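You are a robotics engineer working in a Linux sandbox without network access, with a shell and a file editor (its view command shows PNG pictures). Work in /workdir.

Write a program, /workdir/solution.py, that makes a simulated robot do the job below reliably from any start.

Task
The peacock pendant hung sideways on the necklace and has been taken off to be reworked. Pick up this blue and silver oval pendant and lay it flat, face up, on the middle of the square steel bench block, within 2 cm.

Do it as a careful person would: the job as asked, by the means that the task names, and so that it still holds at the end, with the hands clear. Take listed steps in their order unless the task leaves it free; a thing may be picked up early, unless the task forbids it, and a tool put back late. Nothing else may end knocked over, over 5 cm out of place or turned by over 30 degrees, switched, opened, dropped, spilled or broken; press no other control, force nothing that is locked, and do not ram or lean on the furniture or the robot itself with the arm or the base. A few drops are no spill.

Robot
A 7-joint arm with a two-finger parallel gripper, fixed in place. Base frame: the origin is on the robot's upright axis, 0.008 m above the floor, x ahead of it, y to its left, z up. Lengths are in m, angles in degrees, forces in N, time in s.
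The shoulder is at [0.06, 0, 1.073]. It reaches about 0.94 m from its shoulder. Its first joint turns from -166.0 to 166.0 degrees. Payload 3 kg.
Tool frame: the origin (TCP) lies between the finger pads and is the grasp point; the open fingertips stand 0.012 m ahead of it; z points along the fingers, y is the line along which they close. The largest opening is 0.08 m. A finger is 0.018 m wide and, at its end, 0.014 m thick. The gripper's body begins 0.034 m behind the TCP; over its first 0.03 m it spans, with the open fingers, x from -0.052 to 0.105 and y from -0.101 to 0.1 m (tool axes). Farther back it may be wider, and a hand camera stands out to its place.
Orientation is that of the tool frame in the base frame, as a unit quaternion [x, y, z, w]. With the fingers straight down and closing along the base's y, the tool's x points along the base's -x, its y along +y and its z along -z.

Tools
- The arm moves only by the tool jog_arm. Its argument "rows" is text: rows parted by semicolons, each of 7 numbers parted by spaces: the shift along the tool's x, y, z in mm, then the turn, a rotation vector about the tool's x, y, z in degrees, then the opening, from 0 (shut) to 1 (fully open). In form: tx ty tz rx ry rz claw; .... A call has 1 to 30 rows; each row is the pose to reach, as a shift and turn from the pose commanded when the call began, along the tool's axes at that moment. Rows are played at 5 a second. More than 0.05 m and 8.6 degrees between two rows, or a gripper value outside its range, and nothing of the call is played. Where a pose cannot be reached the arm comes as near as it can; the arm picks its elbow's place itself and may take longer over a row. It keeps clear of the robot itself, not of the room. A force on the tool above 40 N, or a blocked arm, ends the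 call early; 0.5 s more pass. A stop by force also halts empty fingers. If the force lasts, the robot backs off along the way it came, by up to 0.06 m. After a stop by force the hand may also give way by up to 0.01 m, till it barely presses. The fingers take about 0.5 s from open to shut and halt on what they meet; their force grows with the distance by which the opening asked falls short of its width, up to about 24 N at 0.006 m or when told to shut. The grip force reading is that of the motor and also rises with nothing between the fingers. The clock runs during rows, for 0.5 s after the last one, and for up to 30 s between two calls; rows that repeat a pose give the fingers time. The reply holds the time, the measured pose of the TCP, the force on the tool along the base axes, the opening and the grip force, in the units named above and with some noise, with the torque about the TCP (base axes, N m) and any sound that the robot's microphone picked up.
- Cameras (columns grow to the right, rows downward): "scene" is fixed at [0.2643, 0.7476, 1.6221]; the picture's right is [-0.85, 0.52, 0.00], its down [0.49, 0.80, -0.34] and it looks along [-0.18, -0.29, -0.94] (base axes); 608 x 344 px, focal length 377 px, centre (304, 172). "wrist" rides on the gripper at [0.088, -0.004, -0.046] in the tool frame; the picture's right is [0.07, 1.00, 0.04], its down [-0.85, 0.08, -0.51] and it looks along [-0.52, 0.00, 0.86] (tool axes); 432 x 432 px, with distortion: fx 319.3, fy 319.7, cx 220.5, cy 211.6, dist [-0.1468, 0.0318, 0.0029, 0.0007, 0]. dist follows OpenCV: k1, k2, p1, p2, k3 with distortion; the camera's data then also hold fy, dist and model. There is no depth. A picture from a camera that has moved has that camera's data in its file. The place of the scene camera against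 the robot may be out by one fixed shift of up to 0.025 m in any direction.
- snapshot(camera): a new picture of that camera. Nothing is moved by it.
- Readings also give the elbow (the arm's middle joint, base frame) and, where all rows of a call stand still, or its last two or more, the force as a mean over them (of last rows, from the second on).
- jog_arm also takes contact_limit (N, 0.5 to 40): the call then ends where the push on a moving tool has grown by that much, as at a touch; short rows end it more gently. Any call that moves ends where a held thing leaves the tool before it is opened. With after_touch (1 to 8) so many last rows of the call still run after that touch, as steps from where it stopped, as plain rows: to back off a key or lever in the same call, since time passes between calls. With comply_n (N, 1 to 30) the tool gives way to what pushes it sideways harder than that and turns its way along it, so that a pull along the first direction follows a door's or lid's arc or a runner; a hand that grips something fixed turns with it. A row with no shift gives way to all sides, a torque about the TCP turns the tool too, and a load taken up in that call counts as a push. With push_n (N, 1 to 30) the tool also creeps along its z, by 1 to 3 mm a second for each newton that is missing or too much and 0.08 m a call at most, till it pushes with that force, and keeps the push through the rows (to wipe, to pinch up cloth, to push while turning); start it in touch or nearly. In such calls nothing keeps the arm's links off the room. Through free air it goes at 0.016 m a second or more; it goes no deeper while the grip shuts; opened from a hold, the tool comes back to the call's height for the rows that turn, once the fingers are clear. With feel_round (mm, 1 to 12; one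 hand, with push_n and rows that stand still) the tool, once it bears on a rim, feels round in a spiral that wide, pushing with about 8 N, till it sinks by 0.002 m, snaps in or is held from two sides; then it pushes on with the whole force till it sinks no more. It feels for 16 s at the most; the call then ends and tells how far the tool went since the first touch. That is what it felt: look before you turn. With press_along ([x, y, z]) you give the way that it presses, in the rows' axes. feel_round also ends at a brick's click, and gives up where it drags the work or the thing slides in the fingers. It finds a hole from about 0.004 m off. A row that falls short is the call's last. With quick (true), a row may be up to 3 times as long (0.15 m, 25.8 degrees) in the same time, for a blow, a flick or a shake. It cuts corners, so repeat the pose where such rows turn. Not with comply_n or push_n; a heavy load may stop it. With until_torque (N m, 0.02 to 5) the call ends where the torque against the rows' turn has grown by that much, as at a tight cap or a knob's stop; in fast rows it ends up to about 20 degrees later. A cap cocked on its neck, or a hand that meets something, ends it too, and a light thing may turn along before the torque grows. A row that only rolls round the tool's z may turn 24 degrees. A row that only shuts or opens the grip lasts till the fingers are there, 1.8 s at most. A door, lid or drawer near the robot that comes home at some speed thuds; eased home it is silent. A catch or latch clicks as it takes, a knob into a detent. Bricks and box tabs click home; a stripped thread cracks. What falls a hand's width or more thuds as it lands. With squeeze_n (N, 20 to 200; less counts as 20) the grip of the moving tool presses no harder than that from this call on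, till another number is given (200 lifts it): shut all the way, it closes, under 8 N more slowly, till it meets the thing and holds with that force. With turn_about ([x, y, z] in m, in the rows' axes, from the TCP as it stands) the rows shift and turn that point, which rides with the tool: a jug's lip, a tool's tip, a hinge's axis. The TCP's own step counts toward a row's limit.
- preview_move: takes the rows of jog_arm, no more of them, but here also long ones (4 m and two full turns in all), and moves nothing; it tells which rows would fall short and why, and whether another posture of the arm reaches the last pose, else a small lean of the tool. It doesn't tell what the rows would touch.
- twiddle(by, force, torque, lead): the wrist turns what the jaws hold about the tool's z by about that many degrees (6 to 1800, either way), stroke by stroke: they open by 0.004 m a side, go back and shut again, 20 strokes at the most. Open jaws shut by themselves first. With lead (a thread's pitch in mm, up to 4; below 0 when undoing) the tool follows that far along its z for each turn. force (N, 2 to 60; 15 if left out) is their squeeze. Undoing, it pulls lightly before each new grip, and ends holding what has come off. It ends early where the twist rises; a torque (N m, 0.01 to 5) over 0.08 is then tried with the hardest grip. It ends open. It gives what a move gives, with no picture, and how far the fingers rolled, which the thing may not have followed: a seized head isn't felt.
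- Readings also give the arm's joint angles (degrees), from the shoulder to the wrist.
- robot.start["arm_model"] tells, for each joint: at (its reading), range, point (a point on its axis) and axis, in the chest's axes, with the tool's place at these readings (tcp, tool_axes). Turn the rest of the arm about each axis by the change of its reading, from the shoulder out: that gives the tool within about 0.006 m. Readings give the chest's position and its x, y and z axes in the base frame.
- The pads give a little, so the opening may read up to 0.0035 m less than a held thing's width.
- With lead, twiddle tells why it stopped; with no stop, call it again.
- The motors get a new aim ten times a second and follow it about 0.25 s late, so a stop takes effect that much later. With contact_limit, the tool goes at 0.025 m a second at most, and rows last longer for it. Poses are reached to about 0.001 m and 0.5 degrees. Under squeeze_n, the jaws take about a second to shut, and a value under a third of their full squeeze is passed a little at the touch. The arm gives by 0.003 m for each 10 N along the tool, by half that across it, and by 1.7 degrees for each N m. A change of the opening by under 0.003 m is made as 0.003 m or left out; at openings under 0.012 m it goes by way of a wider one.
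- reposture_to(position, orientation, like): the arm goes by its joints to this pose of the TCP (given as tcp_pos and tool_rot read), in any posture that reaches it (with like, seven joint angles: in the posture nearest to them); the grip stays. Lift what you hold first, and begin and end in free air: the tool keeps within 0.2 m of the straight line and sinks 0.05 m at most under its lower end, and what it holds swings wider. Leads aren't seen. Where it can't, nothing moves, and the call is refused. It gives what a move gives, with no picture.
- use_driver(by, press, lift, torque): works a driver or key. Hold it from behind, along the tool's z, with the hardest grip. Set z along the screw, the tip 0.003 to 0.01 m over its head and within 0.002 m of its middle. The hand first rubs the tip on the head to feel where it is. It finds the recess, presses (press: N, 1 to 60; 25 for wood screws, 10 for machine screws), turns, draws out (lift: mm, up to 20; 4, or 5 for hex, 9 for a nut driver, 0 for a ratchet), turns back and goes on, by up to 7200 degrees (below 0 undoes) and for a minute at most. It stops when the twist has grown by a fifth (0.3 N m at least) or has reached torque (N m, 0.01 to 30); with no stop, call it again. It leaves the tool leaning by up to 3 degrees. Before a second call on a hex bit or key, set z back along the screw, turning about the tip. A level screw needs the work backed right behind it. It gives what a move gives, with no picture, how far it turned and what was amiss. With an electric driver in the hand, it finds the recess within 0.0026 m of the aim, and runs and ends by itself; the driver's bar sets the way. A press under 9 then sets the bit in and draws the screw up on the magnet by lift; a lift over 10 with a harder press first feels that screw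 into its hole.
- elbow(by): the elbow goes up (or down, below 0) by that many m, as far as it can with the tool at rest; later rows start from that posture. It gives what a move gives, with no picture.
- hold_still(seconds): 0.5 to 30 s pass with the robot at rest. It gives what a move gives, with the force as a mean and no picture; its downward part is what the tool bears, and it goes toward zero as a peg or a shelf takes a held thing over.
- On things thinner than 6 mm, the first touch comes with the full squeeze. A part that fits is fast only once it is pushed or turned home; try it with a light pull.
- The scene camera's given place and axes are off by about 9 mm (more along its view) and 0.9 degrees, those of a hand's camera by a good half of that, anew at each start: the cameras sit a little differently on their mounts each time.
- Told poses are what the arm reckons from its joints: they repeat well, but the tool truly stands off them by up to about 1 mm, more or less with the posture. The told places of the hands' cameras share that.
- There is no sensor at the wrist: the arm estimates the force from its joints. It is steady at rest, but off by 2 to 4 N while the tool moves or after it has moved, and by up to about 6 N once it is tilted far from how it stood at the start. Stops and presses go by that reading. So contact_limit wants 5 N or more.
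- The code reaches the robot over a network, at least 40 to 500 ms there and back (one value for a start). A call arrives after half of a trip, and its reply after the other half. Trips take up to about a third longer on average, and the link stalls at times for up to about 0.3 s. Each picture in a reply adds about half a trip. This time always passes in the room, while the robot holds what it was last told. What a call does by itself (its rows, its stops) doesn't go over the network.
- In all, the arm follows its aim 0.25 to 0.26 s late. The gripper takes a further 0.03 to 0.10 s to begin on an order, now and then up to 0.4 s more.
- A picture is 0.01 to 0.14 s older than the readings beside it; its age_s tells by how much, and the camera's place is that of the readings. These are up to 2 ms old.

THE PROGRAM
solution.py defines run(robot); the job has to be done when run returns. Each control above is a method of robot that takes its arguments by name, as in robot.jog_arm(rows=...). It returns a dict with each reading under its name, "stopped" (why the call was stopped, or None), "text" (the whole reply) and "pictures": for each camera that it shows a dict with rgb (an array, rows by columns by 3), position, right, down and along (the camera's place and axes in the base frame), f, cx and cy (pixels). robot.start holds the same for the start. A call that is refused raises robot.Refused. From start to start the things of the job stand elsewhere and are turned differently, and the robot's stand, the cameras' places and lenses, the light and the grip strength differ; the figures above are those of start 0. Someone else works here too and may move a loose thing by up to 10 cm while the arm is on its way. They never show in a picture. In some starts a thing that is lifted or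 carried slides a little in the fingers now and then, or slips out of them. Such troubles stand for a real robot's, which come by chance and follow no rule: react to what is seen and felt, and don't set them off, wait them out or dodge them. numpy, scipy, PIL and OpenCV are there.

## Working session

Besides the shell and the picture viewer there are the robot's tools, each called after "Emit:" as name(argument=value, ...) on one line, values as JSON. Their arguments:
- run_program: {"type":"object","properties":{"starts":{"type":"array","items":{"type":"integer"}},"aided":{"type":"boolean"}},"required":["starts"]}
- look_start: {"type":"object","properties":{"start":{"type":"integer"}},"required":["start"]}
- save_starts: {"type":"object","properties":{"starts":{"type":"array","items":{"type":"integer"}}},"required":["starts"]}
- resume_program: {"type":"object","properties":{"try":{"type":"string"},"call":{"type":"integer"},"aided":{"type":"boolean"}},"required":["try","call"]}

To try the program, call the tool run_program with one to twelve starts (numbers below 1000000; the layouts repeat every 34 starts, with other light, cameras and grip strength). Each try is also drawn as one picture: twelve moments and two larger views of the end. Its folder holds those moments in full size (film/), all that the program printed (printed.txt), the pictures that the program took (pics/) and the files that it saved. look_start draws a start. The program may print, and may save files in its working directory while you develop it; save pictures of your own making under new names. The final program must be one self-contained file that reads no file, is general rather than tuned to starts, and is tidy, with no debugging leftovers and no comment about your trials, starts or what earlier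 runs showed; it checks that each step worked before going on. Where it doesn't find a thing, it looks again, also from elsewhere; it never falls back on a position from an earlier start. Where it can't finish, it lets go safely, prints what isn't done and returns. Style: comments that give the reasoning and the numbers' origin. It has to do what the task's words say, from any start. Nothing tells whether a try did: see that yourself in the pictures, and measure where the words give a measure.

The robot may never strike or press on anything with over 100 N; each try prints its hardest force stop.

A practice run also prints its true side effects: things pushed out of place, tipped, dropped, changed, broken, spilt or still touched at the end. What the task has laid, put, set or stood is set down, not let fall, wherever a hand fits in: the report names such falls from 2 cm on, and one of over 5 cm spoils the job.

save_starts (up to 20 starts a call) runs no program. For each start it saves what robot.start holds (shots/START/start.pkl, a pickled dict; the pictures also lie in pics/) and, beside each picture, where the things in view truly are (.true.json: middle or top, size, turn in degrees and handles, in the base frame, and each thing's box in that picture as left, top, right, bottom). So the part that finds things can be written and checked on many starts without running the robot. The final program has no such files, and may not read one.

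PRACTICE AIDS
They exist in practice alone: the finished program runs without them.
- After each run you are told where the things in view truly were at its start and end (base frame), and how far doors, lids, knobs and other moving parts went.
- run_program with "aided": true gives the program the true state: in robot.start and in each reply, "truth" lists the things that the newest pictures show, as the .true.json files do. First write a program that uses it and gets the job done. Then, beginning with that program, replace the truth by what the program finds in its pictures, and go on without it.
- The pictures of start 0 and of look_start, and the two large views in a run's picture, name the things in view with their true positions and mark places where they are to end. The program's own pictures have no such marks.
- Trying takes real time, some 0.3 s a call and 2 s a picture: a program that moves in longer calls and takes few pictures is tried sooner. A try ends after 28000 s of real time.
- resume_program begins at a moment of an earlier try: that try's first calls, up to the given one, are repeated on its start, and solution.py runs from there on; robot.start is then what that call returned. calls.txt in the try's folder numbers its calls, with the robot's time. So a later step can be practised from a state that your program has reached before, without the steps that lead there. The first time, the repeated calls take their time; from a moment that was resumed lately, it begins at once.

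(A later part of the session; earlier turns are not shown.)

```bash
cd /workdir && sed -n 800,1141p solution.py
```

```text
        """By 6 mm a row, so that the fingers meet and leave the pendant slowly. When it rolls
        between the pads the robot takes it for lost and halts them, so they are told again."""
        self.opening = opening
        for _ in range(3):
            steps = np.linspace(self.width, opening, int(abs(opening - self.width) / (6 * MM)) + 2)[1:]
            if self.play([((0, 0, 0), (0, 0, 0), np.clip(w, 0, FULL_OPENING)) for w in (*steps, opening)]):
                break

    def look(self):
        """A picture by the hand camera, with the fingers and what they hold marked as hidden."""
        picture = self.robot.snapshot(camera="wrist")["pictures"]["wrist"]
        inner = self.width / 2
        # With 3 mm to spare. The fingers spread outwards on their way to the gripper's body.
        x, outer = FINGER_WIDTH / 2 + 3 * MM, inner + FINGER_THICKNESS + 3 * MM
        finger = [*product((-x, x), (inner - 3 * MM, outer), (TIP + 3 * MM, -TIP)),
                  *product((-x, x), (outer, outer + 0.03), (-0.034,))]
        hidden = [np.array(finger) * [1, side, 1] for side in (-1, 1)]
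        if self.opening == 0:
            x = PENDANT_LENGTH / 2 + 3 * MM
            hidden.append(np.array(list(product((-x, x), (-inner, inner), (0, TIP + 3 * MM)))))
        return View(picture, self.mount, [self.position + self.rotation.apply(h) for h in hidden])


# ---------------------------------------------------------------- the job

class Job:
    def __init__(self, robot):
        self.robot = robot
        self.arm = Arm(robot)
        self.scene = View(robot.start["pictures"]["scene"])
        self.bench = USUAL_BENCH
        self.block = None
        self.failed_grasps = []   # (the pendant's place, the hand's heading)
        self.last_handled = None  # where the hand was when the last go at the pendant ended
        self.surveys = []         # the wide pictures, which show what stands on the way

    def look_from(self, xy, z, heading=None, lean=0.0):
        """Rises first where it has to, so that it never travels among the things."""
        arm = self.arm
        if not arm.rise_to(min(z, self.bench + LOOK_HEIGHT)):
            raise GiveUp("the hand could not be lifted, so the pendant's place was not checked")
        arm.move(xy, z, azimuth(xy) if heading is None else heading, lean)
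        return arm.look()

    # ---- finding things

    def scene_hints(self, thing):
        """Places within reach where the scene picture may show the thing, best first."""
        centre = self.scene.aim(self.bench)
        if thing == "block":
            places = [block.xy for block in find_blocks(self.scene, centre, 0.45, 2 * MM, self.bench)]
        else:
            places = [xy for _, xy, _ in guess_pendant(self.scene, centre, 0.45, self.bench, 12)]
        # The scene camera's places are out by up to 5 cm; the robot's stand fills the first 30.
        # It is aimed at the work, and 45 degrees from there the arm would be off the bench.
        return [xy for xy in places if 0.3 < distance(xy, SHOULDER) < REACH + 0.05
                and abs(wrap(azimuth(xy) - azimuth(centre))) < 45][:4]

    def places_to_look(self, thing, last_seen):
        """Where it was last seen, what the scene camera suggests, and then all the bench nearby."""
        if last_seen is not None:
            yield last_seen
        else:
            yield from self.scene_hints(thing)
        centre = self.scene.aim(self.bench)
        # A new scene picture, with the arm drawn back and to the side so that it hides little.
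        aside = SHOULDER + 0.42 * unit(azimuth(centre) + 45)
        self.look_from(aside, self.bench + SEARCH_HEIGHT)
        self.scene = View(self.robot.snapshot(camera="scene")["pictures"]["scene"])
        yield from self.scene_hints(thing)
        for radius, turns in ((0.48, range(40, -41, -20)), (0.68, range(-30, 31, 15))):
            for turn in turns:
                yield SHOULDER + radius * unit(azimuth(centre) + turn)

    def survey(self, xy, turn=0):
        """A wide picture about a place. The camera looks outwards, so the hand stays short of it."""
        short = pulled_in(xy, min(distance(xy, SHOULDER) - 0.02, REACH - 0.08))
        self.surveys.append(self.look_from(short, self.bench + SEARCH_HEIGHT, azimuth(xy) + turn))
        return self.surveys[-1]

    def calibrate_camera(self):
        """Five pictures of one patch of bench. A step aside gives its height roughly, a step down
        and a turn give the camera's level errors, and a lean its error in height."""
        arm = self.arm
        for hint in [*self.scene_hints("block")[:1], self.scene.aim(self.bench), *self.scene_hints("pendant")]:
            spot = pulled_in(hint, 0.58)  # where the leaning hand is still well within reach
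            out = azimuth(spot)
            views = [self.look_from(spot + side * 0.025 * unit(out + 90), self.bench + 0.23, out)
                     for side in (-1, 1)]
            rough = calibrate(views, spot, self.bench)
            if rough is None:
                continue
            z = rough[1] + 0.11
            views += [self.look_from(spot, z, out), self.look_from(spot, z, out + 110),
                      self.look_from(spot + 0.07 * unit(out + 110), z + 0.01, out + 110, lean=25)]
            arm.move(spot, z + 0.03)
            exact = calibrate(views, spot, rough[1])
            if exact is not None:
                arm.mount, self.bench = exact
                return
        raise GiveUp("the bench top could not be measured, so the pendant was left where it is")

    def block_in(self, view):
        return next(iter(find_blocks(view, view.aim(self.bench), 0.18, MM, self.bench)), None)

    def locate_block(self, last_seen=None):
        for xy in self.places_to_look("block", last_seen):
            # Steel that shows only faintly mirrors another part of the room from another side.
            for turn in (0, 60, 120):
                block = self.block_in(self.survey(xy, turn))
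                if block is None:
                    break
                if block.sure:
                    self.block = block
                    return
        raise GiveUp("the bench block was not found, so the pendant is not on it")

    def pendant_in(self, view, half=0.12):
        return find_pendant(view, view.aim(self.bench), half, self.bench, self.block, self.last_handled)

    def locate_pendant(self):
        for xy in self.places_to_look("pendant", self.last_handled):
            pendant = self.pendant_in(self.survey(xy), 0.2)
            if pendant:
                return pendant
        raise GiveUp("the pendant was not found, so it is not known to be on the block")

    # ---- handling

    def hand_heading(self, axis, xy):
        """The fingers close alike either way round. Takes the way nearer to the one wished for,
        of those that leave the last joint 20 degrees from its ends."""
        middle, wish = azimuth(xy) + 45, self.arm.heading
        if self.block.covers(xy, 0.05) and not self.block.covers(xy):
            wish = azimuth(self.block.xy - xy + SHOULDER)  # seen from this side, the block hides nothing
        if distance(xy, SHOULDER) > REACH + 0.01:
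            wish = azimuth(xy) + 180  # with the camera outermost, the hand can lean further
        return wrap(axis, np.clip(wrap(wish, middle), middle - 70, middle + 70), period=180)

    def line_up(self, pendant):
        """Brings the open fingers just over the pendant. Someone may move it meanwhile, so it
        has to lie the same in two pictures. Gives it and the grasp, or Nones if lost."""
        arm, earlier = self.arm, []
        for _ in range(6):
            heading = self.hand_heading(pendant.heading, pendant.xy)
            # Face down it lies askew, and looks round unless the camera is nearly right over it.
            over = pendant.xy + (0 if pendant.face_up else 0.05) * unit(heading)
            view = self.look_from(pulled_in(over, REACH - 0.02), pendant.ground + LOOK_HEIGHT, heading)
            aimed_at, pendant = pendant, self.pendant_in(view)
            if pendant is None:
                break
            if distance(aimed_at.xy, pendant.xy) > 0.02:  # it is measured best in the picture's middle
                continue
            failed = [heading - pendant.heading for xy, heading in self.failed_grasps
                      if distance(xy, pendant.xy) < 0.01]
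            grasp = plan_grasp(view, pendant, self.block, failed)
            arm.opening = grasp.span + 2 * grasp.room
            heading = self.hand_heading(pendant.heading + grasp.turn, pendant.xy)
            if abs(heading - arm.heading) > 20:
                arm.move(arm.position[:2], arm.position[2], heading)
            arm.move(grasp.place(pendant), pendant.ground + READY_HEIGHT, heading, step=0.02)
            view = arm.look()
            again = fit_pendant(view, pendant.xy, pendant.heading, pendant.ground)
            if not (again.plausible and pendant.lies_like(again)):
                again = self.pendant_in(view)
            # The block may hide it from this low; then two of the pictures from higher up will do.
            if (again and pendant.lies_like(again)) or any(map(pendant.lies_like, earlier)):
                return pendant, grasp
            earlier.append(pendant)
            pendant = again or pendant
        return None, None

    def feel_ground(self, xy, ground):
        """Lowers the open fingers until their tips touch the ground, and eases them just off it.
        False if they meet something else, as a touch over 3 mm early or a push aside shows."""
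        arm = self.arm
        if not arm.touch_down(xy, ground):
            arm.move(xy, ground + arm.position[2] - arm.tips)  # both fingers are beside the block
        if arm.tips > ground + 3 * MM or distance(arm.position[:2], xy) > 3 * MM:
            return False
        arm.rise(EASE)
        return True

    def pick_up(self, pendant, grasp):
        """Pinches the pendant by its rim. True if it is held."""
        arm = self.arm
        # The rim is only 4 mm up and a higher grip rolls the stone over.
        if self.feel_ground(grasp.place(pendant), pendant.ground):
            arm.set_opening(0.0)
            if arm.on_edge or (arm.across_rim and arm.width < grasp.span + 3 * MM):
                return True
            arm.set_opening(grasp.span + 2 * grasp.room)
        self.failed_grasps.append((pendant.xy, arm.heading))
        return False

    def stand_on_edge(self, pendant):
        """Pinches the face-down pendant with one fingertip under its rim and the other just over
        it, which rolls it upright between the pads. Its back then faces the higher finger. Gives
        that finger's side along the tool's y, 1 or -1, or None if the pendant isn't held so."""
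        arm, opening = self.arm, 2 * STONE_AXES[1] + 8 * MM
        arm.set_opening(opening)
        if not self.feel_ground(pendant.xy, pendant.ground):
            return None
        level = arm.position[2]
        # It lies askew on its peacock and yields to one side first, so both sides are tried.
        for roll, side in product(TURN_OVER_ROLLS, (1, -1)):
            # The lower finger's outer corner stays just off the block, and the rim between the pads.
            c, s = unit(roll)
            arm.move(pendant.xy - side * (TIP - RIM_HEIGHT) * s * unit(arm.heading + 90),
                     level + (opening / 2 + FINGER_THICKNESS) * s - TIP * (1 - c), roll=side * roll)
            arm.set_opening(0.0)
            if arm.on_edge:
                return side
            escaped = not arm.across_rim
            arm.set_opening(opening)
            if escaped:
                break
        return None

    def carry_to_block(self):
        """Brings the pendant over the block's middle, in line with the arm. False if it was lost."""
        arm = self.arm
        z = self.bench + TIP + CARRY_LIFT
        corners = plan_way(self.surveys, arm.position[:2], self.block, self.bench)
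        for _ in range(7):
            if not arm.holding:
                break
            heading = self.hand_heading(azimuth(self.block.xy), self.block.xy)
            if arm.position[2] < z - 4 * MM:
                arm.move(arm.position[:2], z, step=0.01)
                arm.free_elbow(z)
            elif corners:
                arm.move(corners.pop(), z, (arm.heading + heading) / 2, step=0.025)
            elif arm.move(self.block.xy, z, heading, step=0.025):
                if block_in_place(arm.look(), self.block):
                    break
                self.locate_block(self.block.xy)
        return arm.holding

    def set_down(self, back_side=None):
        """Lowers the pendant until it is borne, and lets go. Should the block have been taken
        away, it comes to lie on the bench."""
        arm, xy = self.arm, self.arm.position[:2]
        for _ in range(2):  # an early touch is felt for again: the force reading may have erred
            if arm.holding and not arm.on_edge:
                arm.touch_down(xy, self.bench)
            if arm.tips < self.block.top + 3 * MM:
                break
        # A pendant that has slid in the pads may roll on edge, on the way or at the touch.
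        if arm.on_edge:
            self.lay_over(back_side or stone_side(arm.look(), arm.position, arm.heading))
        elif arm.holding:
            arm.rise(1 * MM)  # fingers that open while they press on the block drag it along
            arm.set_opening(max(arm.width, 2 * STONE_AXES[1]) + 12 * MM)

    def lay_over(self, back_side):
        """Sets a pendant that is held on edge down with its back on the lower pad of the rolled
        hand, and lets it slide off that pad onto its back."""
        arm, roll = self.arm, -back_side * LAY_OVER_ROLL
        xy, z = arm.position[:2], self.bench + TIP + CARRY_LIFT
        arm.move(xy, z, step=5 * MM)
        # The hand rolls towards the robot, where it doesn't run out of reach.
        arm.move(xy, z, azimuth(xy) + 90 * back_side)
        if arm.holding:
            arm.move(xy, z, roll=roll)
        if arm.holding:
            arm.touch_down(xy, self.bench, roll)
        if not arm.holding:
            return
        # It first stands loose between the pads. The lower finger sinks as it opens, so the hand
        # draws back by as much, and by 1.5 mm more to keep it off the block.
        arm.rise(1.5 * MM)
        gaps = np.array([2, 2, 2, 2, 5, 8, 11, 14, 17, 20, 20]) * MM
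        slope = np.tan(np.radians(LAY_OVER_ROLL))
        arm.opening = PENDANT_HEIGHT + gaps[-1]
        arm.play([((0, 0, -slope * gap / 2), (0, 0, 0), PENDANT_HEIGHT + gap) for gap in gaps])

    def inspect(self):
        """The pendant as it lies now, with the block measured anew from the same picture."""
        self.arm.opening = max(self.arm.opening, 2 * STONE_AXES[1] + 12 * MM)
        view = self.look_from(pulled_in(self.arm.position[:2], REACH - 0.02),
                              self.block.top + LOOK_HEIGHT + 0.03, self.arm.heading)
        block = self.block_in(view)
        if block and block.sure:
            self.block = block
        elif self.block.covers(self.arm.position[:2]) and not block_in_place(view, self.block):
            self.locate_block(self.block.xy)
        return self.pendant_in(view)

    def centred(self, pendant):
        # Half of the 2 cm that are allowed; the rest is left for the error of measuring.
        return pendant.ground == self.block.top and distance(pendant.xy, self.block.xy) < 0.01

    def handle(self, pendant):
        """One go at the pendant, from lining up to letting go. It ends where a step fails."""
        pendant, grasp = self.line_up(pendant)
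        if pendant is None:
            return
        # It is turned over only on the block and in line with the arm: the hand can then roll
        # to either side, clear of the tools and within reach.
        turning = (self.centred(pendant) and not pendant.face_up
                   and abs(wrap(pendant.heading - azimuth(pendant.xy), period=180)) < 20)
        back_side = self.stand_on_edge(pendant) if turning else None
        held = back_side is not None if turning else self.pick_up(pendant, grasp)
        if held and self.carry_to_block():
            self.set_down(back_side)

    def bring_to_block(self, pendant):
        for _ in range(ATTEMPTS):
            self.handle(pendant)
            self.last_handled = self.arm.position[:2]
            pendant = self.inspect() or self.locate_pendant()
            if self.centred(pendant) and pendant.face_up:
                return
        raise GiveUp("the pendant could not be laid face up on the block's middle")

    def do(self):
        self.arm.unfold(azimuth(self.scene.aim(self.bench)))
        self.calibrate_camera()
        self.locate_block()
        self.bring_to_block(self.locate_pendant())

    def withdraw(self):
        """Puts down whatever is still held and leaves the hand well clear."""
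        arm = self.arm
        if arm.holding:
            self.set_down()
        if arm.rise_to(self.bench + LOOK_HEIGHT):
            arm.move(pulled_in(arm.position[:2], 0.6), max(self.bench + SEARCH_HEIGHT, arm.position[2]))


def run(robot):
    job = Job(robot)
    try:
        job.do()
        print("Done: the pendant lies face up on the middle of the bench block.")
    except (GiveUp, robot.Refused) as reason:
        print(f"Not done: {reason}.")
    try:
        job.withdraw()
    except robot.Refused as reason:
        print(f"Not done: the hand was not drawn clear: {reason}.")
```

Emit:
run_program(starts=[624,625,626,627,628,629,630,631,632,633,634])

```text
start 624: the program ran to its end; ended at 51 s after 33 calls; force stops 0; side effects: none; picture: runs/071_start624/film.png
truly, at the start (base frame, m): peacock pendant middle [0.268, 0.39, 0.759], turned -30.0 degrees; bench block face top [0.301, 0.674, 0.772], turned -60.0 degrees
truly, at the end (base frame, m): peacock pendant middle [0.301, 0.674, 0.778], turned -20.0 degrees; bench block face top [0.301, 0.674, 0.772], turned -60.0 degrees; turquoise bead middle [0.355, 0.605, 0.757], turned -40.0 degrees; steel bench block middle [0.301, 0.674, 0.762], turned -54.0 degrees; carnelian bead middle [0.434, 0.617, 0.757], turned -15.0 degrees; copper disc middle [0.27, 0.748, 0.754], turned -100.0 degrees; flat-nose pliers handle middle [0.447, 0.595, 0.757], turned to -0.0 degrees (shut 17.0, open 0.0); copper disc middle [0.273, 0.775, 0.754], turned -60.0 degrees; flat-nose pliers middle [0.482, 0.588, 0.757], turned 66.0 degrees; copper disc middle [0.304, 0.786, 0.754], turned -60.0 degrees; digital caliper middle [0.361, 0.78, 0.757], turned -82.0 degrees; caliper slide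 middle [0.37, 0.81, 0.759], slid to 0.022 (shut 0.0, open 0.1); chasing hammer middle [0.228, 0.803, 0.765], turned 78.0 degrees; stone bead link middle [0.525, 0.764, 0.761], turned -92.0 degrees; stone bead link middle [0.54, 0.76, 0.761], turned -117.0 degrees; turquoise bead middle [0.56, 0.74, 0.762], turned 86.0 degrees
truly, parts that move: flat-nose pliers handle turns from 17 (shut) to 0 (open) degrees: -0 at the start, -0 to -0 on the way, -0 at the end; chain-nose pliers handle turns from 17 (shut) to 0 (open) degrees: -0 at the start, -0 to -0 on the way, -0 at the end; bead box lid turns from 0 (shut) to 105 (open) degrees: 105 at the start, 105 to 105 on the way, 105 at the end; caliper slide slides from 0 (shut) to 100 (open) mm: 22 at the start, 22 to 22 on the way, 22 at the end
Done: the pendant lies face up on the middle of the bench block.

start 625: the program ran to its end; ended at 60 s after 38 calls; force stops 0; side effects: none; picture: runs/071_start625/film.png
truly, at the start (base frame, m): peacock pendant middle [0.294, 0.567, 0.768], turned -170.0 degrees; bench block face top [0.365, 0.701, 0.782], turned -40.0 degrees; chain-nose pliers middle [0.667, 0.349, 0.767], turned -66.0 degrees; round pendant blank middle [0.756, 0.24, 0.764], turned -46.0 degrees; chain-nose pliers handle middle [0.697, 0.371, 0.767], turned to -0.0 degrees (shut 17.0, open 0.0); stone bead link middle [0.722, 0.339, 0.767], turned 134.0 degrees; stone bead link middle [0.743, 0.317, 0.767], turned -46.0 degrees; wire-wrapped silk bead middle [0.725, 0.371, 0.768], turned -84.0 degrees; flat-nose pliers middle [0.467, 0.534, 0.767], turned 80.0 degrees; wire-wrapped silk bead middle [0.773, 0.309, 0.768], turned -47.0 degrees; stone bead link middle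 [0.728, 0.396, 0.767], turned 88.0 degrees; flat-nose pliers handle middle [0.429, 0.532, 0.767], turned to -0.0 degrees (shut 17.0, open 0.0); stone bead link middle [0.799, 0.301, 0.767], turned -142.0 degrees; lobster clasp middle [0.771, 0.359, 0.764], turned 11.0 degrees; lobster clasp middle [0.767, 0.368, 0.764], turned -155.0 degrees; small clear bag middle [0.779, 0.374, 0.764]
truly, at the end (base frame, m): peacock pendant middle [0.365, 0.701, 0.787], turned 158.0 degrees; bench block face top [0.365, 0.701, 0.782], turned -40.0 degrees; flat-nose pliers handle middle [0.429, 0.532, 0.767], turned to -0.0 degrees (shut 17.0, open 0.0); steel bench block middle [0.365, 0.701, 0.772], turned -34.0 degrees; turquoise bead middle [0.436, 0.64, 0.767], turned -32.0 degrees; flat-nose pliers middle [0.467, 0.534, 0.767], turned 80.0 degrees; copper disc middle [0.267, 0.732, 0.763], turned 6.0 degrees; copper disc middle [0.3, 0.76, 0.763], turned 1.0 degrees; copper disc middle [0.327, 0.784, 0.763], turned -91.0 degrees; carnelian bead middle [0.469, 0.717, 0.767], turned -49.0 degrees; digital caliper middle [0.431, 0.824, 0.767], turned -26.0 degrees; caliper slide middle [0.411, 0.848, 0.769], slid to 0.022 (shut 0.0, open 0.1); stone bead link middle [0.63, 0.681, 0.771], turned -78.0 degrees; stone bead link middle [0.646, 0.682, 0.771], turned -103.0 degrees; chasing hammer middle [0.274, 0.893, 0.775], turned 51.0 degrees; tiger eye bead middle [0.668, 0.716, 0.773], turned 53.0 degrees
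truly, parts that move: chain-nose pliers handle turns from 17 (shut) to 0 (open) degrees: -0 at the start, -0 to -0 on the way, -0 at the end; flat-nose pliers handle turns from 17 (shut) to 0 (open) degrees: -0 at the start, -0 to -0 on the way, -0 at the end; caliper slide slides from 0 (shut) to 100 (open) mm: 22 at the start, 22 to 22 on the way, 22 at the end; white task lamp switch turns from 0 (shut) to 60 (open) degrees: 60 at the start, 60 to 60 on the way, 60 at the end; bead box lid turns from 0 (shut) to 105 (open) degrees: 105 at the start, 105 to 105 on the way, 105 at the end
Done: the pendant lies face up on the middle of the bench block.

start 626: the program ran to its end; ended at 83 s after 51 calls; force stops 0; side effects: none; picture: runs/071_start626/film.png
truly, at the start (base frame, m): peacock pendant middle [0.467, 0.279, 0.764], turned 169.0 degrees; bench block face top [0.432, 0.612, 0.777], turned -56.0 degrees
truly, at the end (base frame, m): peacock pendant middle [0.431, 0.611, 0.783], turned 147.0 degrees; bench block face top [0.432, 0.612, 0.777], turned -56.0 degrees; steel bench block middle [0.432, 0.612, 0.768], turned -50.0 degrees; copper disc middle [0.409, 0.67, 0.759], turned -7.0 degrees; turquoise bead middle [0.531, 0.559, 0.762], turned 38.0 degrees; copper disc middle [0.373, 0.689, 0.759], turned -80.0 degrees; carnelian bead middle [0.537, 0.602, 0.762], turned -32.0 degrees; copper disc middle [0.47, 0.673, 0.759], turned -104.0 degrees; flat-nose pliers middle [0.599, 0.444, 0.763], turned -26.0 degrees; flat-nose pliers handle middle [0.608, 0.482, 0.763], turned to -0.0 degrees (shut 17.0, open 0.0); digital caliper middle [0.5, 0.761, 0.763], turned -96.0 degrees; stone bead link middle [0.641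, 0.642, 0.766], turned -79.0 degrees; caliper slide middle [0.515, 0.787, 0.765], slid to 0.022 (shut 0.0, open 0.1); stone bead link middle [0.657, 0.643, 0.766], turned -104.0 degrees; chasing hammer middle [0.336, 0.789, 0.771], turned 35.0 degrees; turquoise bead middle [0.681, 0.627, 0.767], turned 99.0 degrees
truly, parts that move: flat-nose pliers handle turns from 17 (shut) to 0 (open) degrees: -0 at the start, -0 to -0 on the way, -0 at the end; caliper slide slides from 0 (shut) to 100 (open) mm: 22 at the start, 22 to 22 on the way, 22 at the end; chain-nose pliers handle turns from 17 (shut) to 0 (open) degrees: -0 at the start, -0 to -0 on the way, -0 at the end
Done: the pendant lies face up on the middle of the bench block.

start 627: the program ran to its end; ended at 58 s after 34 calls; force stops 0; side effects: none; picture: runs/071_start627/film.png
truly, at the start (base frame, m): peacock pendant middle [0.18, 0.553, 0.773], turned 39.0 degrees; bench block face top [0.376, 0.667, 0.786], turned -48.0 degrees; chain-nose pliers middle [0.618, 0.361, 0.772], turned -12.0 degrees; chain-nose pliers handle middle [0.617, 0.398, 0.772], turned to -0.0 degrees (shut 17.0, open 0.0); turquoise bead middle [0.423, 0.52, 0.771], turned 41.0 degrees; stone bead link middle [0.705, 0.292, 0.772], turned 147.0 degrees; flat-nose pliers middle [0.547, 0.567, 0.772], turned 69.0 degrees; flat-nose pliers handle middle [0.511, 0.572, 0.772], turned to -0.0 degrees (shut 17.0, open 0.0); stone bead link middle [0.702, 0.406, 0.772], turned 105.0 degrees
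truly, at the end (base frame, m): peacock pendant middle [0.376, 0.667, 0.792], turned -27.0 degrees; bench block face top [0.376, 0.667, 0.786], turned -48.0 degrees; turquoise bead middle [0.423, 0.52, 0.771], turned 41.0 degrees; copper disc middle [0.287, 0.647, 0.768], turned -26.0 degrees; steel bench block middle [0.376, 0.667, 0.777], turned -42.0 degrees; flat-nose pliers handle middle [0.511, 0.572, 0.772], turned to -0.0 degrees (shut 17.0, open 0.0); carnelian bead middle [0.437, 0.702, 0.771], turned -18.0 degrees; copper disc middle [0.414, 0.729, 0.768], turned -88.0 degrees; flat-nose pliers middle [0.547, 0.567, 0.772], turned 69.0 degrees; copper disc middle [0.335, 0.77, 0.768], turned -89.0 degrees; digital caliper middle [0.429, 0.818, 0.772], turned -92.0 degrees; stone bead link middle [0.61, 0.659, 0.775], turned -57.0 degrees; caliper slide middle [0.443, 0.846, 0.774], slid to 0.022 (shut 0.0, open 0.1); stone bead link middle [0.624, 0.665, 0.775], turned -82.0 degrees; chasing hammer middle [0.277, 0.808, 0.78], turned 60.0 degrees; chain-nose pliers handle middle [0.617, 0.398, 0.772], turned to -0.0 degrees (shut 17.0, open 0.0)
truly, parts that move: chain-nose pliers handle turns from 17 (shut) to 0 (open) degrees: -0 at the start, -0 to -0 on the way, -0 at the end; flat-nose pliers handle turns from 17 (shut) to 0 (open) degrees: -0 at the start, -0 to -0 on the way, -0 at the end; bead box catch turns from 0 (shut) to 30 (open) degrees: -0 at the start, -0 to -0 on the way, -0 at the end; caliper slide slides from 0 (shut) to 100 (open) mm: 22 at the start, 22 to 22 on the way, 22 at the end; bead box lid turns from 0 (shut) to 105 (open) degrees: 94.7 at the start, 94.7 to 94.7 on the way, 94.7 at the end
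Done: the pendant lies face up on the middle of the bench block.

start 628: the program ran to its end; ended at 52 s after 34 calls; force stops 0; side effects: none; picture: runs/071_start628/film.png
truly, at the start (base frame, m): peacock pendant middle [0.394, 0.417, 0.769], turned -180.0 degrees; bench block face top [0.266, 0.711, 0.782], turned -47.0 degrees; round pendant blank middle [0.721, 0.321, 0.764], turned -39.0 degrees; stone bead link middle [0.675, 0.415, 0.767], turned 141.0 degrees; stone bead link middle [0.698, 0.395, 0.767], turned -39.0 degrees; stone bead link middle [0.652, 0.459, 0.767], turned 98.0 degrees; wire-wrapped silk bead middle [0.674, 0.447, 0.768], turned -77.0 degrees; wire-wrapped silk bead middle [0.729, 0.391, 0.769], turned -40.0 degrees; chain-nose pliers middle [0.562, 0.487, 0.768], turned -50.0 degrees; stone bead link middle [0.756, 0.386, 0.767], turned -135.0 degrees; chain-nose pliers handle middle [0.585, 0.518, 0.768], turned to -0.0 degrees (shut 17.0, open 0.0); lobster clasp middle [0.721, 0.44, 0.765], turned 18.0 degrees; lobster clasp middle [0.716, 0.449, 0.765], turned -148.0 degrees; small clear bag middle [0.727, 0.457, 0.764]; wire-wrapped silk bead middle [0.78, 0.398, 0.769], turned 12.0 degrees; round-nose pliers handle middle [0.877, 0.223, 0.768], turned to -0.0 degrees (shut 17.0, open 0.0)
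truly, at the end (base frame, m): peacock pendant middle [0.267, 0.711, 0.788], turned 163.0 degrees; bench block face top [0.266, 0.711, 0.782], turned -47.0 degrees; steel bench block middle [0.266, 0.711, 0.773], turned -41.0 degrees; flat-nose pliers handle middle [0.359, 0.633, 0.768], turned to -0.0 degrees (shut 17.0, open 0.0); flat-nose pliers middle [0.387, 0.608, 0.768], turned 36.0 degrees; turquoise bead middle [0.335, 0.698, 0.767], turned -22.0 degrees; copper disc middle [0.299, 0.776, 0.764], turned -67.0 degrees; carnelian bead middle [0.415, 0.69, 0.767], turned 4.0 degrees; copper disc middle [0.175, 0.796, 0.764], turned 3.0 degrees; copper disc middle [0.182, 0.831, 0.764], turned -37.0 degrees; howlite bead middle [0.452, 0.766, 0.771], turned -5.0 degrees; howlite bead middle [0.452, 0.784, 0.771], turned 136.0 degrees; caliper slide middle [0.313, 0.873, 0.77], slid to 0.022 (shut 0.0, open 0.1); howlite bead middle [0.482, 0.763, 0.771], turned 89.0 degrees; digital caliper middle [0.341, 0.86, 0.768], turned -1.0 degrees; tiger eye bead middle [0.5, 0.762, 0.773], turned 42.0 degrees
truly, parts that move: chain-nose pliers handle turns from 17 (shut) to 0 (open) degrees: -0 at the start, -0 to -0 on the way, -0 at the end; round-nose pliers handle turns from 17 (shut) to 0 (open) degrees: -0 at the start, -0 to -0 on the way, -0 at the end; flat-nose pliers handle turns from 17 (shut) to 0 (open) degrees: -0 at the start, -0 to -0 on the way, -0 at the end; bead box catch turns from 0 (shut) to 30 (open) degrees: -0 at the start, -0 to -0 on the way, -0 at the end; caliper slide slides from 0 (shut) to 100 (open) mm: 22 at the start, 22 to 22 on the way, 22 at the end; bead box lid turns from 0 (shut) to 105 (open) degrees: 93.4 at the start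, 93.4 to 93.4 on the way, 93.4 at the end; white task lamp switch turns from 0 (shut) to 60 (open) degrees: 60 at the start, 60 to 60 on the way, 60 at the end; large jump ring end turns from 0 (shut) to 35 (open) degrees: 0 at the start, 0 to 0 on the way, 0 at the end
Done: the pendant lies face up on the middle of the bench block.

start 629: the program ran to its end; ended at 56 s after 33 calls; force stops 0; side effects: none; picture: runs/071_start629/film.png
truly, at the start (base frame, m): peacock pendant middle [0.19, 0.363, 0.767], turned -70.0 degrees; bench block face top [0.291, 0.693, 0.781], turned -59.0 degrees; chain-nose pliers middle [0.594, 0.382, 0.766], turned -56.0 degrees; flat-nose pliers middle [0.402, 0.518, 0.766], turned -6.0 degrees; chain-nose pliers handle middle [0.618, 0.408, 0.766], turned to -0.0 degrees (shut 17.0, open 0.0); stone bead link middle [0.667, 0.296, 0.766], turned 179.0 degrees; flat-nose pliers handle middle [0.398, 0.555, 0.766], turned to -0.0 degrees (shut 17.0, open 0.0); wire-wrapped silk bead middle [0.663, 0.395, 0.767], turned -81.0 degrees; stone bead link middle [0.685, 0.343, 0.766], turned -43.0 degrees; round pendant blank middle [0.703, 0.267, 0.763], turned -43.0 degrees; wire-wrapped silk bead middle [0.715, 0.337, 0.767], turned -43.0 degrees; small clear bag middle [0.717, 0.402, 0.763]; stone bead link middle [0.742, 0.33, 0.766], turned -138.0 degrees; stone bead link middle [0.695, 0.464, 0.766], turned 88.0 degrees
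truly, at the end (base frame, m): peacock pendant middle [0.293, 0.694, 0.786], turned -20.0 degrees; bench block face top [0.291, 0.693, 0.781], turned -59.0 degrees; steel bench block middle [0.291, 0.693, 0.771], turned -53.0 degrees; turquoise bead middle [0.365, 0.644, 0.765], turned 11.0 degrees; flat-nose pliers middle [0.402, 0.518, 0.766], turned -6.0 degrees; flat-nose pliers handle middle [0.398, 0.555, 0.766], turned to -0.0 degrees (shut 17.0, open 0.0); carnelian bead middle [0.407, 0.634, 0.765], turned -17.0 degrees; copper disc middle [0.147, 0.726, 0.762], turned -57.0 degrees; copper disc middle [0.18, 0.746, 0.762], turned -89.0 degrees; copper disc middle [0.288, 0.777, 0.762], turned -21.0 degrees; digital caliper middle [0.363, 0.82, 0.766], turned -43.0 degrees; caliper slide middle [0.351, 0.848, 0.768], slid to 0.022 (shut 0.0, open 0.1); ear wire middle [0.523, 0.717, 0.766], turned -60.0 degrees; chasing hammer middle [0.115, 0.845, 0.774], turned 33.0 degrees; tiger eye bead middle [0.552, 0.731, 0.771], turned -21.0 degrees; bead organiser box middle [0.572, 0.697, 0.775], turned -68.0 degrees
truly, parts that move: chain-nose pliers handle turns from 17 (shut) to 0 (open) degrees: -0 at the start, -0 to -0 on the way, -0 at the end; flat-nose pliers handle turns from 17 (shut) to 0 (open) degrees: -0 at the start, -0 to -0 on the way, -0 at the end; caliper slide slides from 0 (shut) to 100 (open) mm: 22 at the start, 22 to 22 on the way, 22 at the end; white task lamp switch turns from 0 (shut) to 60 (open) degrees: 60 at the start, 60 to 60 on the way, 60 at the end
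Done: the pendant lies face up on the middle of the bench block.

start 630: the program ran to its end; ended at 59 s after 34 calls; force stops 0; side effects: none; picture: runs/071_start630/film.png
truly, at the start (base frame, m): peacock pendant middle [0.301, 0.417, 0.758], turned -54.0 degrees; bench block face top [0.311, 0.696, 0.771], turned -21.0 degrees; turquoise bead middle [0.324, 0.587, 0.756], turned 51.0 degrees; chain-nose pliers middle [0.589, 0.411, 0.757], turned -20.0 degrees; flat-nose pliers middle [0.457, 0.625, 0.757], turned -7.0 degrees; chain-nose pliers handle middle [0.594, 0.447, 0.757], turned to -0.0 degrees (shut 17.0, open 0.0); flat-nose pliers handle middle [0.453, 0.658, 0.757], turned to -0.0 degrees (shut 17.0, open 0.0); steel bench block middle [0.311, 0.696, 0.762], turned -15.0 degrees; copper disc middle [0.189, 0.67, 0.753], turned -19.0 degrees; stone bead link middle [0.666, 0.427, 0.757], turned 103.0 degrees; wire-wrapped silk bead middle [0.695, 0.41, 0.758], turned -79.0 degrees; stone bead link middle [0.695, 0.378, 0.757], turned 139.0 degrees
truly, at the end (base frame, m): peacock pendant middle [0.312, 0.696, 0.777], turned -22.0 degrees; bench block face top [0.311, 0.697, 0.771], turned -21.0 degrees; turquoise bead middle [0.324, 0.587, 0.756], turned 51.0 degrees; steel bench block middle [0.311, 0.697, 0.762], turned -15.0 degrees; copper disc middle [0.189, 0.67, 0.753], turned -19.0 degrees; flat-nose pliers middle [0.457, 0.625, 0.757], turned -7.0 degrees; carnelian bead middle [0.382, 0.729, 0.756], turned -79.0 degrees; flat-nose pliers handle middle [0.453, 0.658, 0.757], turned to -0.0 degrees (shut 17.0, open 0.0); copper disc middle [0.33, 0.772, 0.753], turned -56.0 degrees; copper disc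 middle [0.222, 0.797, 0.753], turned -98.0 degrees; stone bead link middle [0.516, 0.74, 0.76], turned -62.0 degrees; digital caliper middle [0.346, 0.865, 0.757], turned -60.0 degrees; stone bead link middle [0.531, 0.745, 0.76], turned -87.0 degrees; turquoise bead middle [0.557, 0.737, 0.761], turned 116.0 degrees; caliper slide middle [0.343, 0.896, 0.759], slid to 0.022 (shut 0.0, open 0.1); turquoise bead middle [0.548, 0.766, 0.761], turned 22.0 degrees
truly, parts that move: chain-nose pliers handle turns from 17 (shut) to 0 (open) degrees: -0 at the start, -0 to -0 on the way, -0 at the end; flat-nose pliers handle turns from 17 (shut) to 0 (open) degrees: -0 at the start, -0 to -0 on the way, -0 at the end; bead box catch turns from 0 (shut) to 30 (open) degrees: -0 at the start, -0 to -0 on the way, -0 at the end; caliper slide slides from 0 (shut) to 100 (open) mm: 22 at the start, 22 to 22 on the way, 22 at the end; bead box lid turns from 0 (shut) to 105 (open) degrees: 92.7 at the start, 92.7 to 92.7 on the way, 92.7 at the end
Done: the pendant lies face up on the middle of the bench block.

start 631: the program ran to its end; ended at 53 s after 34 calls; force stops 0; side effects: none; picture: runs/071_start631/film.png
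truly, at the start (base frame, m): peacock pendant middle [0.1, 0.607, 0.76], turned 95.0 degrees; bench block face top [0.276, 0.703, 0.774], turned -51.0 degrees; copper disc middle [0.187, 0.712, 0.755], turned -57.0 degrees
truly, at the end (base frame, m): peacock pendant middle [0.275, 0.703, 0.779], turned 162.0 degrees; bench block face top [0.276, 0.703, 0.774], turned -51.0 degrees; steel bench block middle [0.276, 0.703, 0.764], turned -45.0 degrees; turquoise bead middle [0.378, 0.548, 0.759], turned 57.0 degrees; copper disc middle [0.187, 0.712, 0.755], turned -57.0 degrees; copper disc middle [0.204, 0.738, 0.755], turned 13.0 degrees; carnelian bead middle [0.393, 0.67, 0.759], turned -101.0 degrees; flat-nose pliers middle [0.477, 0.59, 0.759], turned -13.0 degrees; copper disc middle [0.263, 0.795, 0.755], turned -3.0 degrees; flat-nose pliers handle middle [0.477, 0.626, 0.759], turned to -0.0 degrees (shut 17.0, open 0.0); digital caliper middle [0.361, 0.821, 0.759], turned -58.0 degrees; caliper slide middle [0.357, 0.851, 0.761], slid to 0.022 (shut 0.0, open 0.1); stone bead link middle [0.52, 0.739, 0.763], turned -76.0 degrees; stone bead link middle [0.536, 0.74, 0.763], turned -101.0 degrees; chasing hammer middle [0.185, 0.887, 0.767], turned 33.0 degrees; tiger eye bead middle [0.557, 0.775, 0.765], turned 55.0 degrees
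truly, parts that move: flat-nose pliers handle turns from 17 (shut) to 0 (open) degrees: -0 at the start, -0 to -0 on the way, -0 at the end; caliper slide slides from 0 (shut) to 100 (open) mm: 22 at the start, 22 to 22 on the way, 22 at the end; chain-nose pliers handle turns from 17 (shut) to 0 (open) degrees: -0 at the start, -0 to -0 on the way, -0 at the end
Done: the pendant lies face up on the middle of the bench block.

start 632: the program ran to its end; ended at 60 s after 33 calls; force stops 0; side effects: none; picture: runs/071_start632/film.png
truly, at the start (base frame, m): peacock pendant middle [0.137, 0.526, 0.762], turned -57.0 degrees; bench block face top [0.254, 0.708, 0.776], turned -34.0 degrees
truly, at the end (base frame, m): peacock pendant middle [0.253, 0.709, 0.781], turned -18.0 degrees; bench block face top [0.254, 0.708, 0.776], turned -34.0 degrees; turquoise bead middle [0.313, 0.595, 0.761], turned 54.0 degrees; steel bench block middle [0.254, 0.708, 0.766], turned -28.0 degrees; carnelian bead middle [0.316, 0.68, 0.761], turned -94.0 degrees; flat-nose pliers handle middle [0.401, 0.592, 0.761], turned to -0.0 degrees (shut 17.0, open 0.0); copper disc middle [0.136, 0.751, 0.757], turned -71.0 degrees; copper disc middle [0.195, 0.77, 0.757], turned -37.0 degrees; flat-nose pliers middle [0.432, 0.575, 0.761], turned 50.0 degrees; copper disc middle [0.171, 0.778, 0.757], turned -24.0 degrees; caliper slide middle [0.246, 0.822, 0.763], slid to 0.022 (shut 0.0, open 0.1); digital caliper middle [0.272, 0.806, 0.761], turned -8.0 degrees; chain-nose pliers middle [0.517, 0.486, 0.761], turned -46.0 degrees; stone bead link middle [0.505, 0.724, 0.765], turned -28.0 degrees; chain-nose pliers handle middle [0.536, 0.514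, 0.761], turned to -0.0 degrees (shut 17.0, open 0.0); howlite bead middle [0.463, 0.808, 0.765], turned 56.0 degrees
truly, parts that move: caliper slide slides from 0 (shut) to 100 (open) mm: 22 at the start, 22 to 22 on the way, 22 at the end; flat-nose pliers handle turns from 17 (shut) to 0 (open) degrees: -0 at the start, -0 to -0 on the way, -0 at the end; chain-nose pliers handle turns from 17 (shut) to 0 (open) degrees: -0 at the start, -0 to -0 on the way, -0 at the end; large jump ring end turns from 0 (shut) to 35 (open) degrees: 0 at the start, 0 to 0 on the way, 0 at the end
Done: the pendant lies face up on the middle of the bench block.

start 633: the program ran to its end; ended at 57 s after 33 calls; force stops 0; side effects: none; picture: runs/071_start633/film.png
truly, at the start (base frame, m): peacock pendant middle [0.309, 0.616, 0.766], turned 67.0 degrees; bench block face top [0.386, 0.679, 0.78], turned -60.0 degrees
truly, at the end (base frame, m): peacock pendant middle [0.385, 0.679, 0.785], turned 152.0 degrees; bench block face top [0.386, 0.679, 0.78], turned -60.0 degrees; turquoise bead middle [0.434, 0.576, 0.765], turned -56.0 degrees; steel bench block middle [0.386, 0.679, 0.77], turned -54.0 degrees; copper disc middle [0.276, 0.725, 0.761], turned -51.0 degrees; copper disc middle [0.345, 0.736, 0.761], turned -47.0 degrees; copper disc middle [0.434, 0.728, 0.761], turned -37.0 degrees; caliper slide middle [0.362, 0.786, 0.767], slid to 0.022 (shut 0.0, open 0.1); digital caliper middle [0.393, 0.781, 0.765], turned 16.0 degrees; chain-nose pliers middle [0.62, 0.392, 0.765], turned -41.0 degrees; chain-nose pliers handle middle [0.638, 0.426, 0.766], turned to -0.0 degrees (shut 17.0, open 0.0); chasing hammer middle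 [0.245, 0.844, 0.773], turned 41.0 degrees; bead organiser box middle [0.676, 0.725, 0.774], turned -35.0 degrees
truly, parts that move: flat-nose pliers handle turns from 17 (shut) to 0 (open) degrees: -0 at the start, -0 to -0 on the way, -0 at the end; chain-nose pliers handle turns from 17 (shut) to 0 (open) degrees: -0 at the start, -0 to -0 on the way, -0 at the end; caliper slide slides from 0 (shut) to 100 (open) mm: 22 at the start, 22 to 22 on the way, 22 at the end; bead box lid turns from 0 (shut) to 105 (open) degrees: 105 at the start, 105 to 105 on the way, 105 at the end; white task lamp switch turns from 0 (shut) to 60 (open) degrees: 60 at the start, 60 to 60 on the way, 60 at the end
Done: the pendant lies face up on the middle of the bench block.

start 634: the program ran to its end; ended at 60 s after 34 calls; force stops 0; side effects: none; picture: runs/071_start634/film.png
truly, at the start (base frame, m): peacock pendant middle [0.082, 0.564, 0.767], turned -40.0 degrees; bench block face top [0.362, 0.716, 0.78], turned -39.0 degrees; flat-nose pliers middle [0.479, 0.549, 0.765], turned 11.0 degrees; flat-nose pliers handle middle [0.465, 0.581, 0.766], turned to -0.0 degrees (shut 17.0, open 0.0)
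truly, at the end (base frame, m): peacock pendant middle [0.362, 0.716, 0.786], turned -21.0 degrees; bench block face top [0.362, 0.716, 0.78], turned -39.0 degrees; turquoise bead middle [0.394, 0.623, 0.765], turned 3.0 degrees; flat-nose pliers middle [0.479, 0.549, 0.765], turned 11.0 degrees; steel bench block middle [0.362, 0.716, 0.771], turned -33.0 degrees; flat-nose pliers handle middle [0.465, 0.581, 0.766], turned to -0.0 degrees (shut 17.0, open 0.0); copper disc middle [0.258, 0.734, 0.762], turned -54.0 degrees; copper disc middle [0.261, 0.781, 0.762], turned -84.0 degrees; copper disc middle [0.409, 0.763, 0.762], turned -5.0 degrees; carnelian bead middle [0.51, 0.693, 0.765], turned -89.0 degrees; digital caliper middle [0.39, 0.785, 0.766], turned -47.0 degrees; caliper slide middle [0.38, 0.813, 0.768], slid to 0.022 (shut 0.0, open 0.1); chasing hammer middle [0.214, 0.855, 0.774], turned 29.0 degrees; stone bead link middle [0.617, 0.726, 0.769], turned -44.0 degrees; stone bead link middle [0.63, 0.736, 0.769], turned -69.0 degrees; chain-nose pliers handle middle [0.65, 0.39, 0.766], turned to -0.0 degrees (shut 17.0, open 0.0)
truly, parts that move: flat-nose pliers handle turns from 17 (shut) to 0 (open) degrees: -0 at the start, -0 to -0 on the way, -0 at the end; caliper slide slides from 0 (shut) to 100 (open) mm: 22 at the start, 22 to 22 on the way, 22 at the end; chain-nose pliers handle turns from 17 (shut) to 0 (open) degrees: -0 at the start, -0 to -0 on the way, -0 at the end; bead box lid turns from 0 (shut) to 105 (open) degrees: 95 at the start, 95 to 95 on the way, 95 at the end; white task lamp switch turns from 0 (shut) to 60 (open) degrees: 60 at the start, 60 to 60 on the way, 60 at the end
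Done: the pendant lies face up on the middle of the bench block.
```

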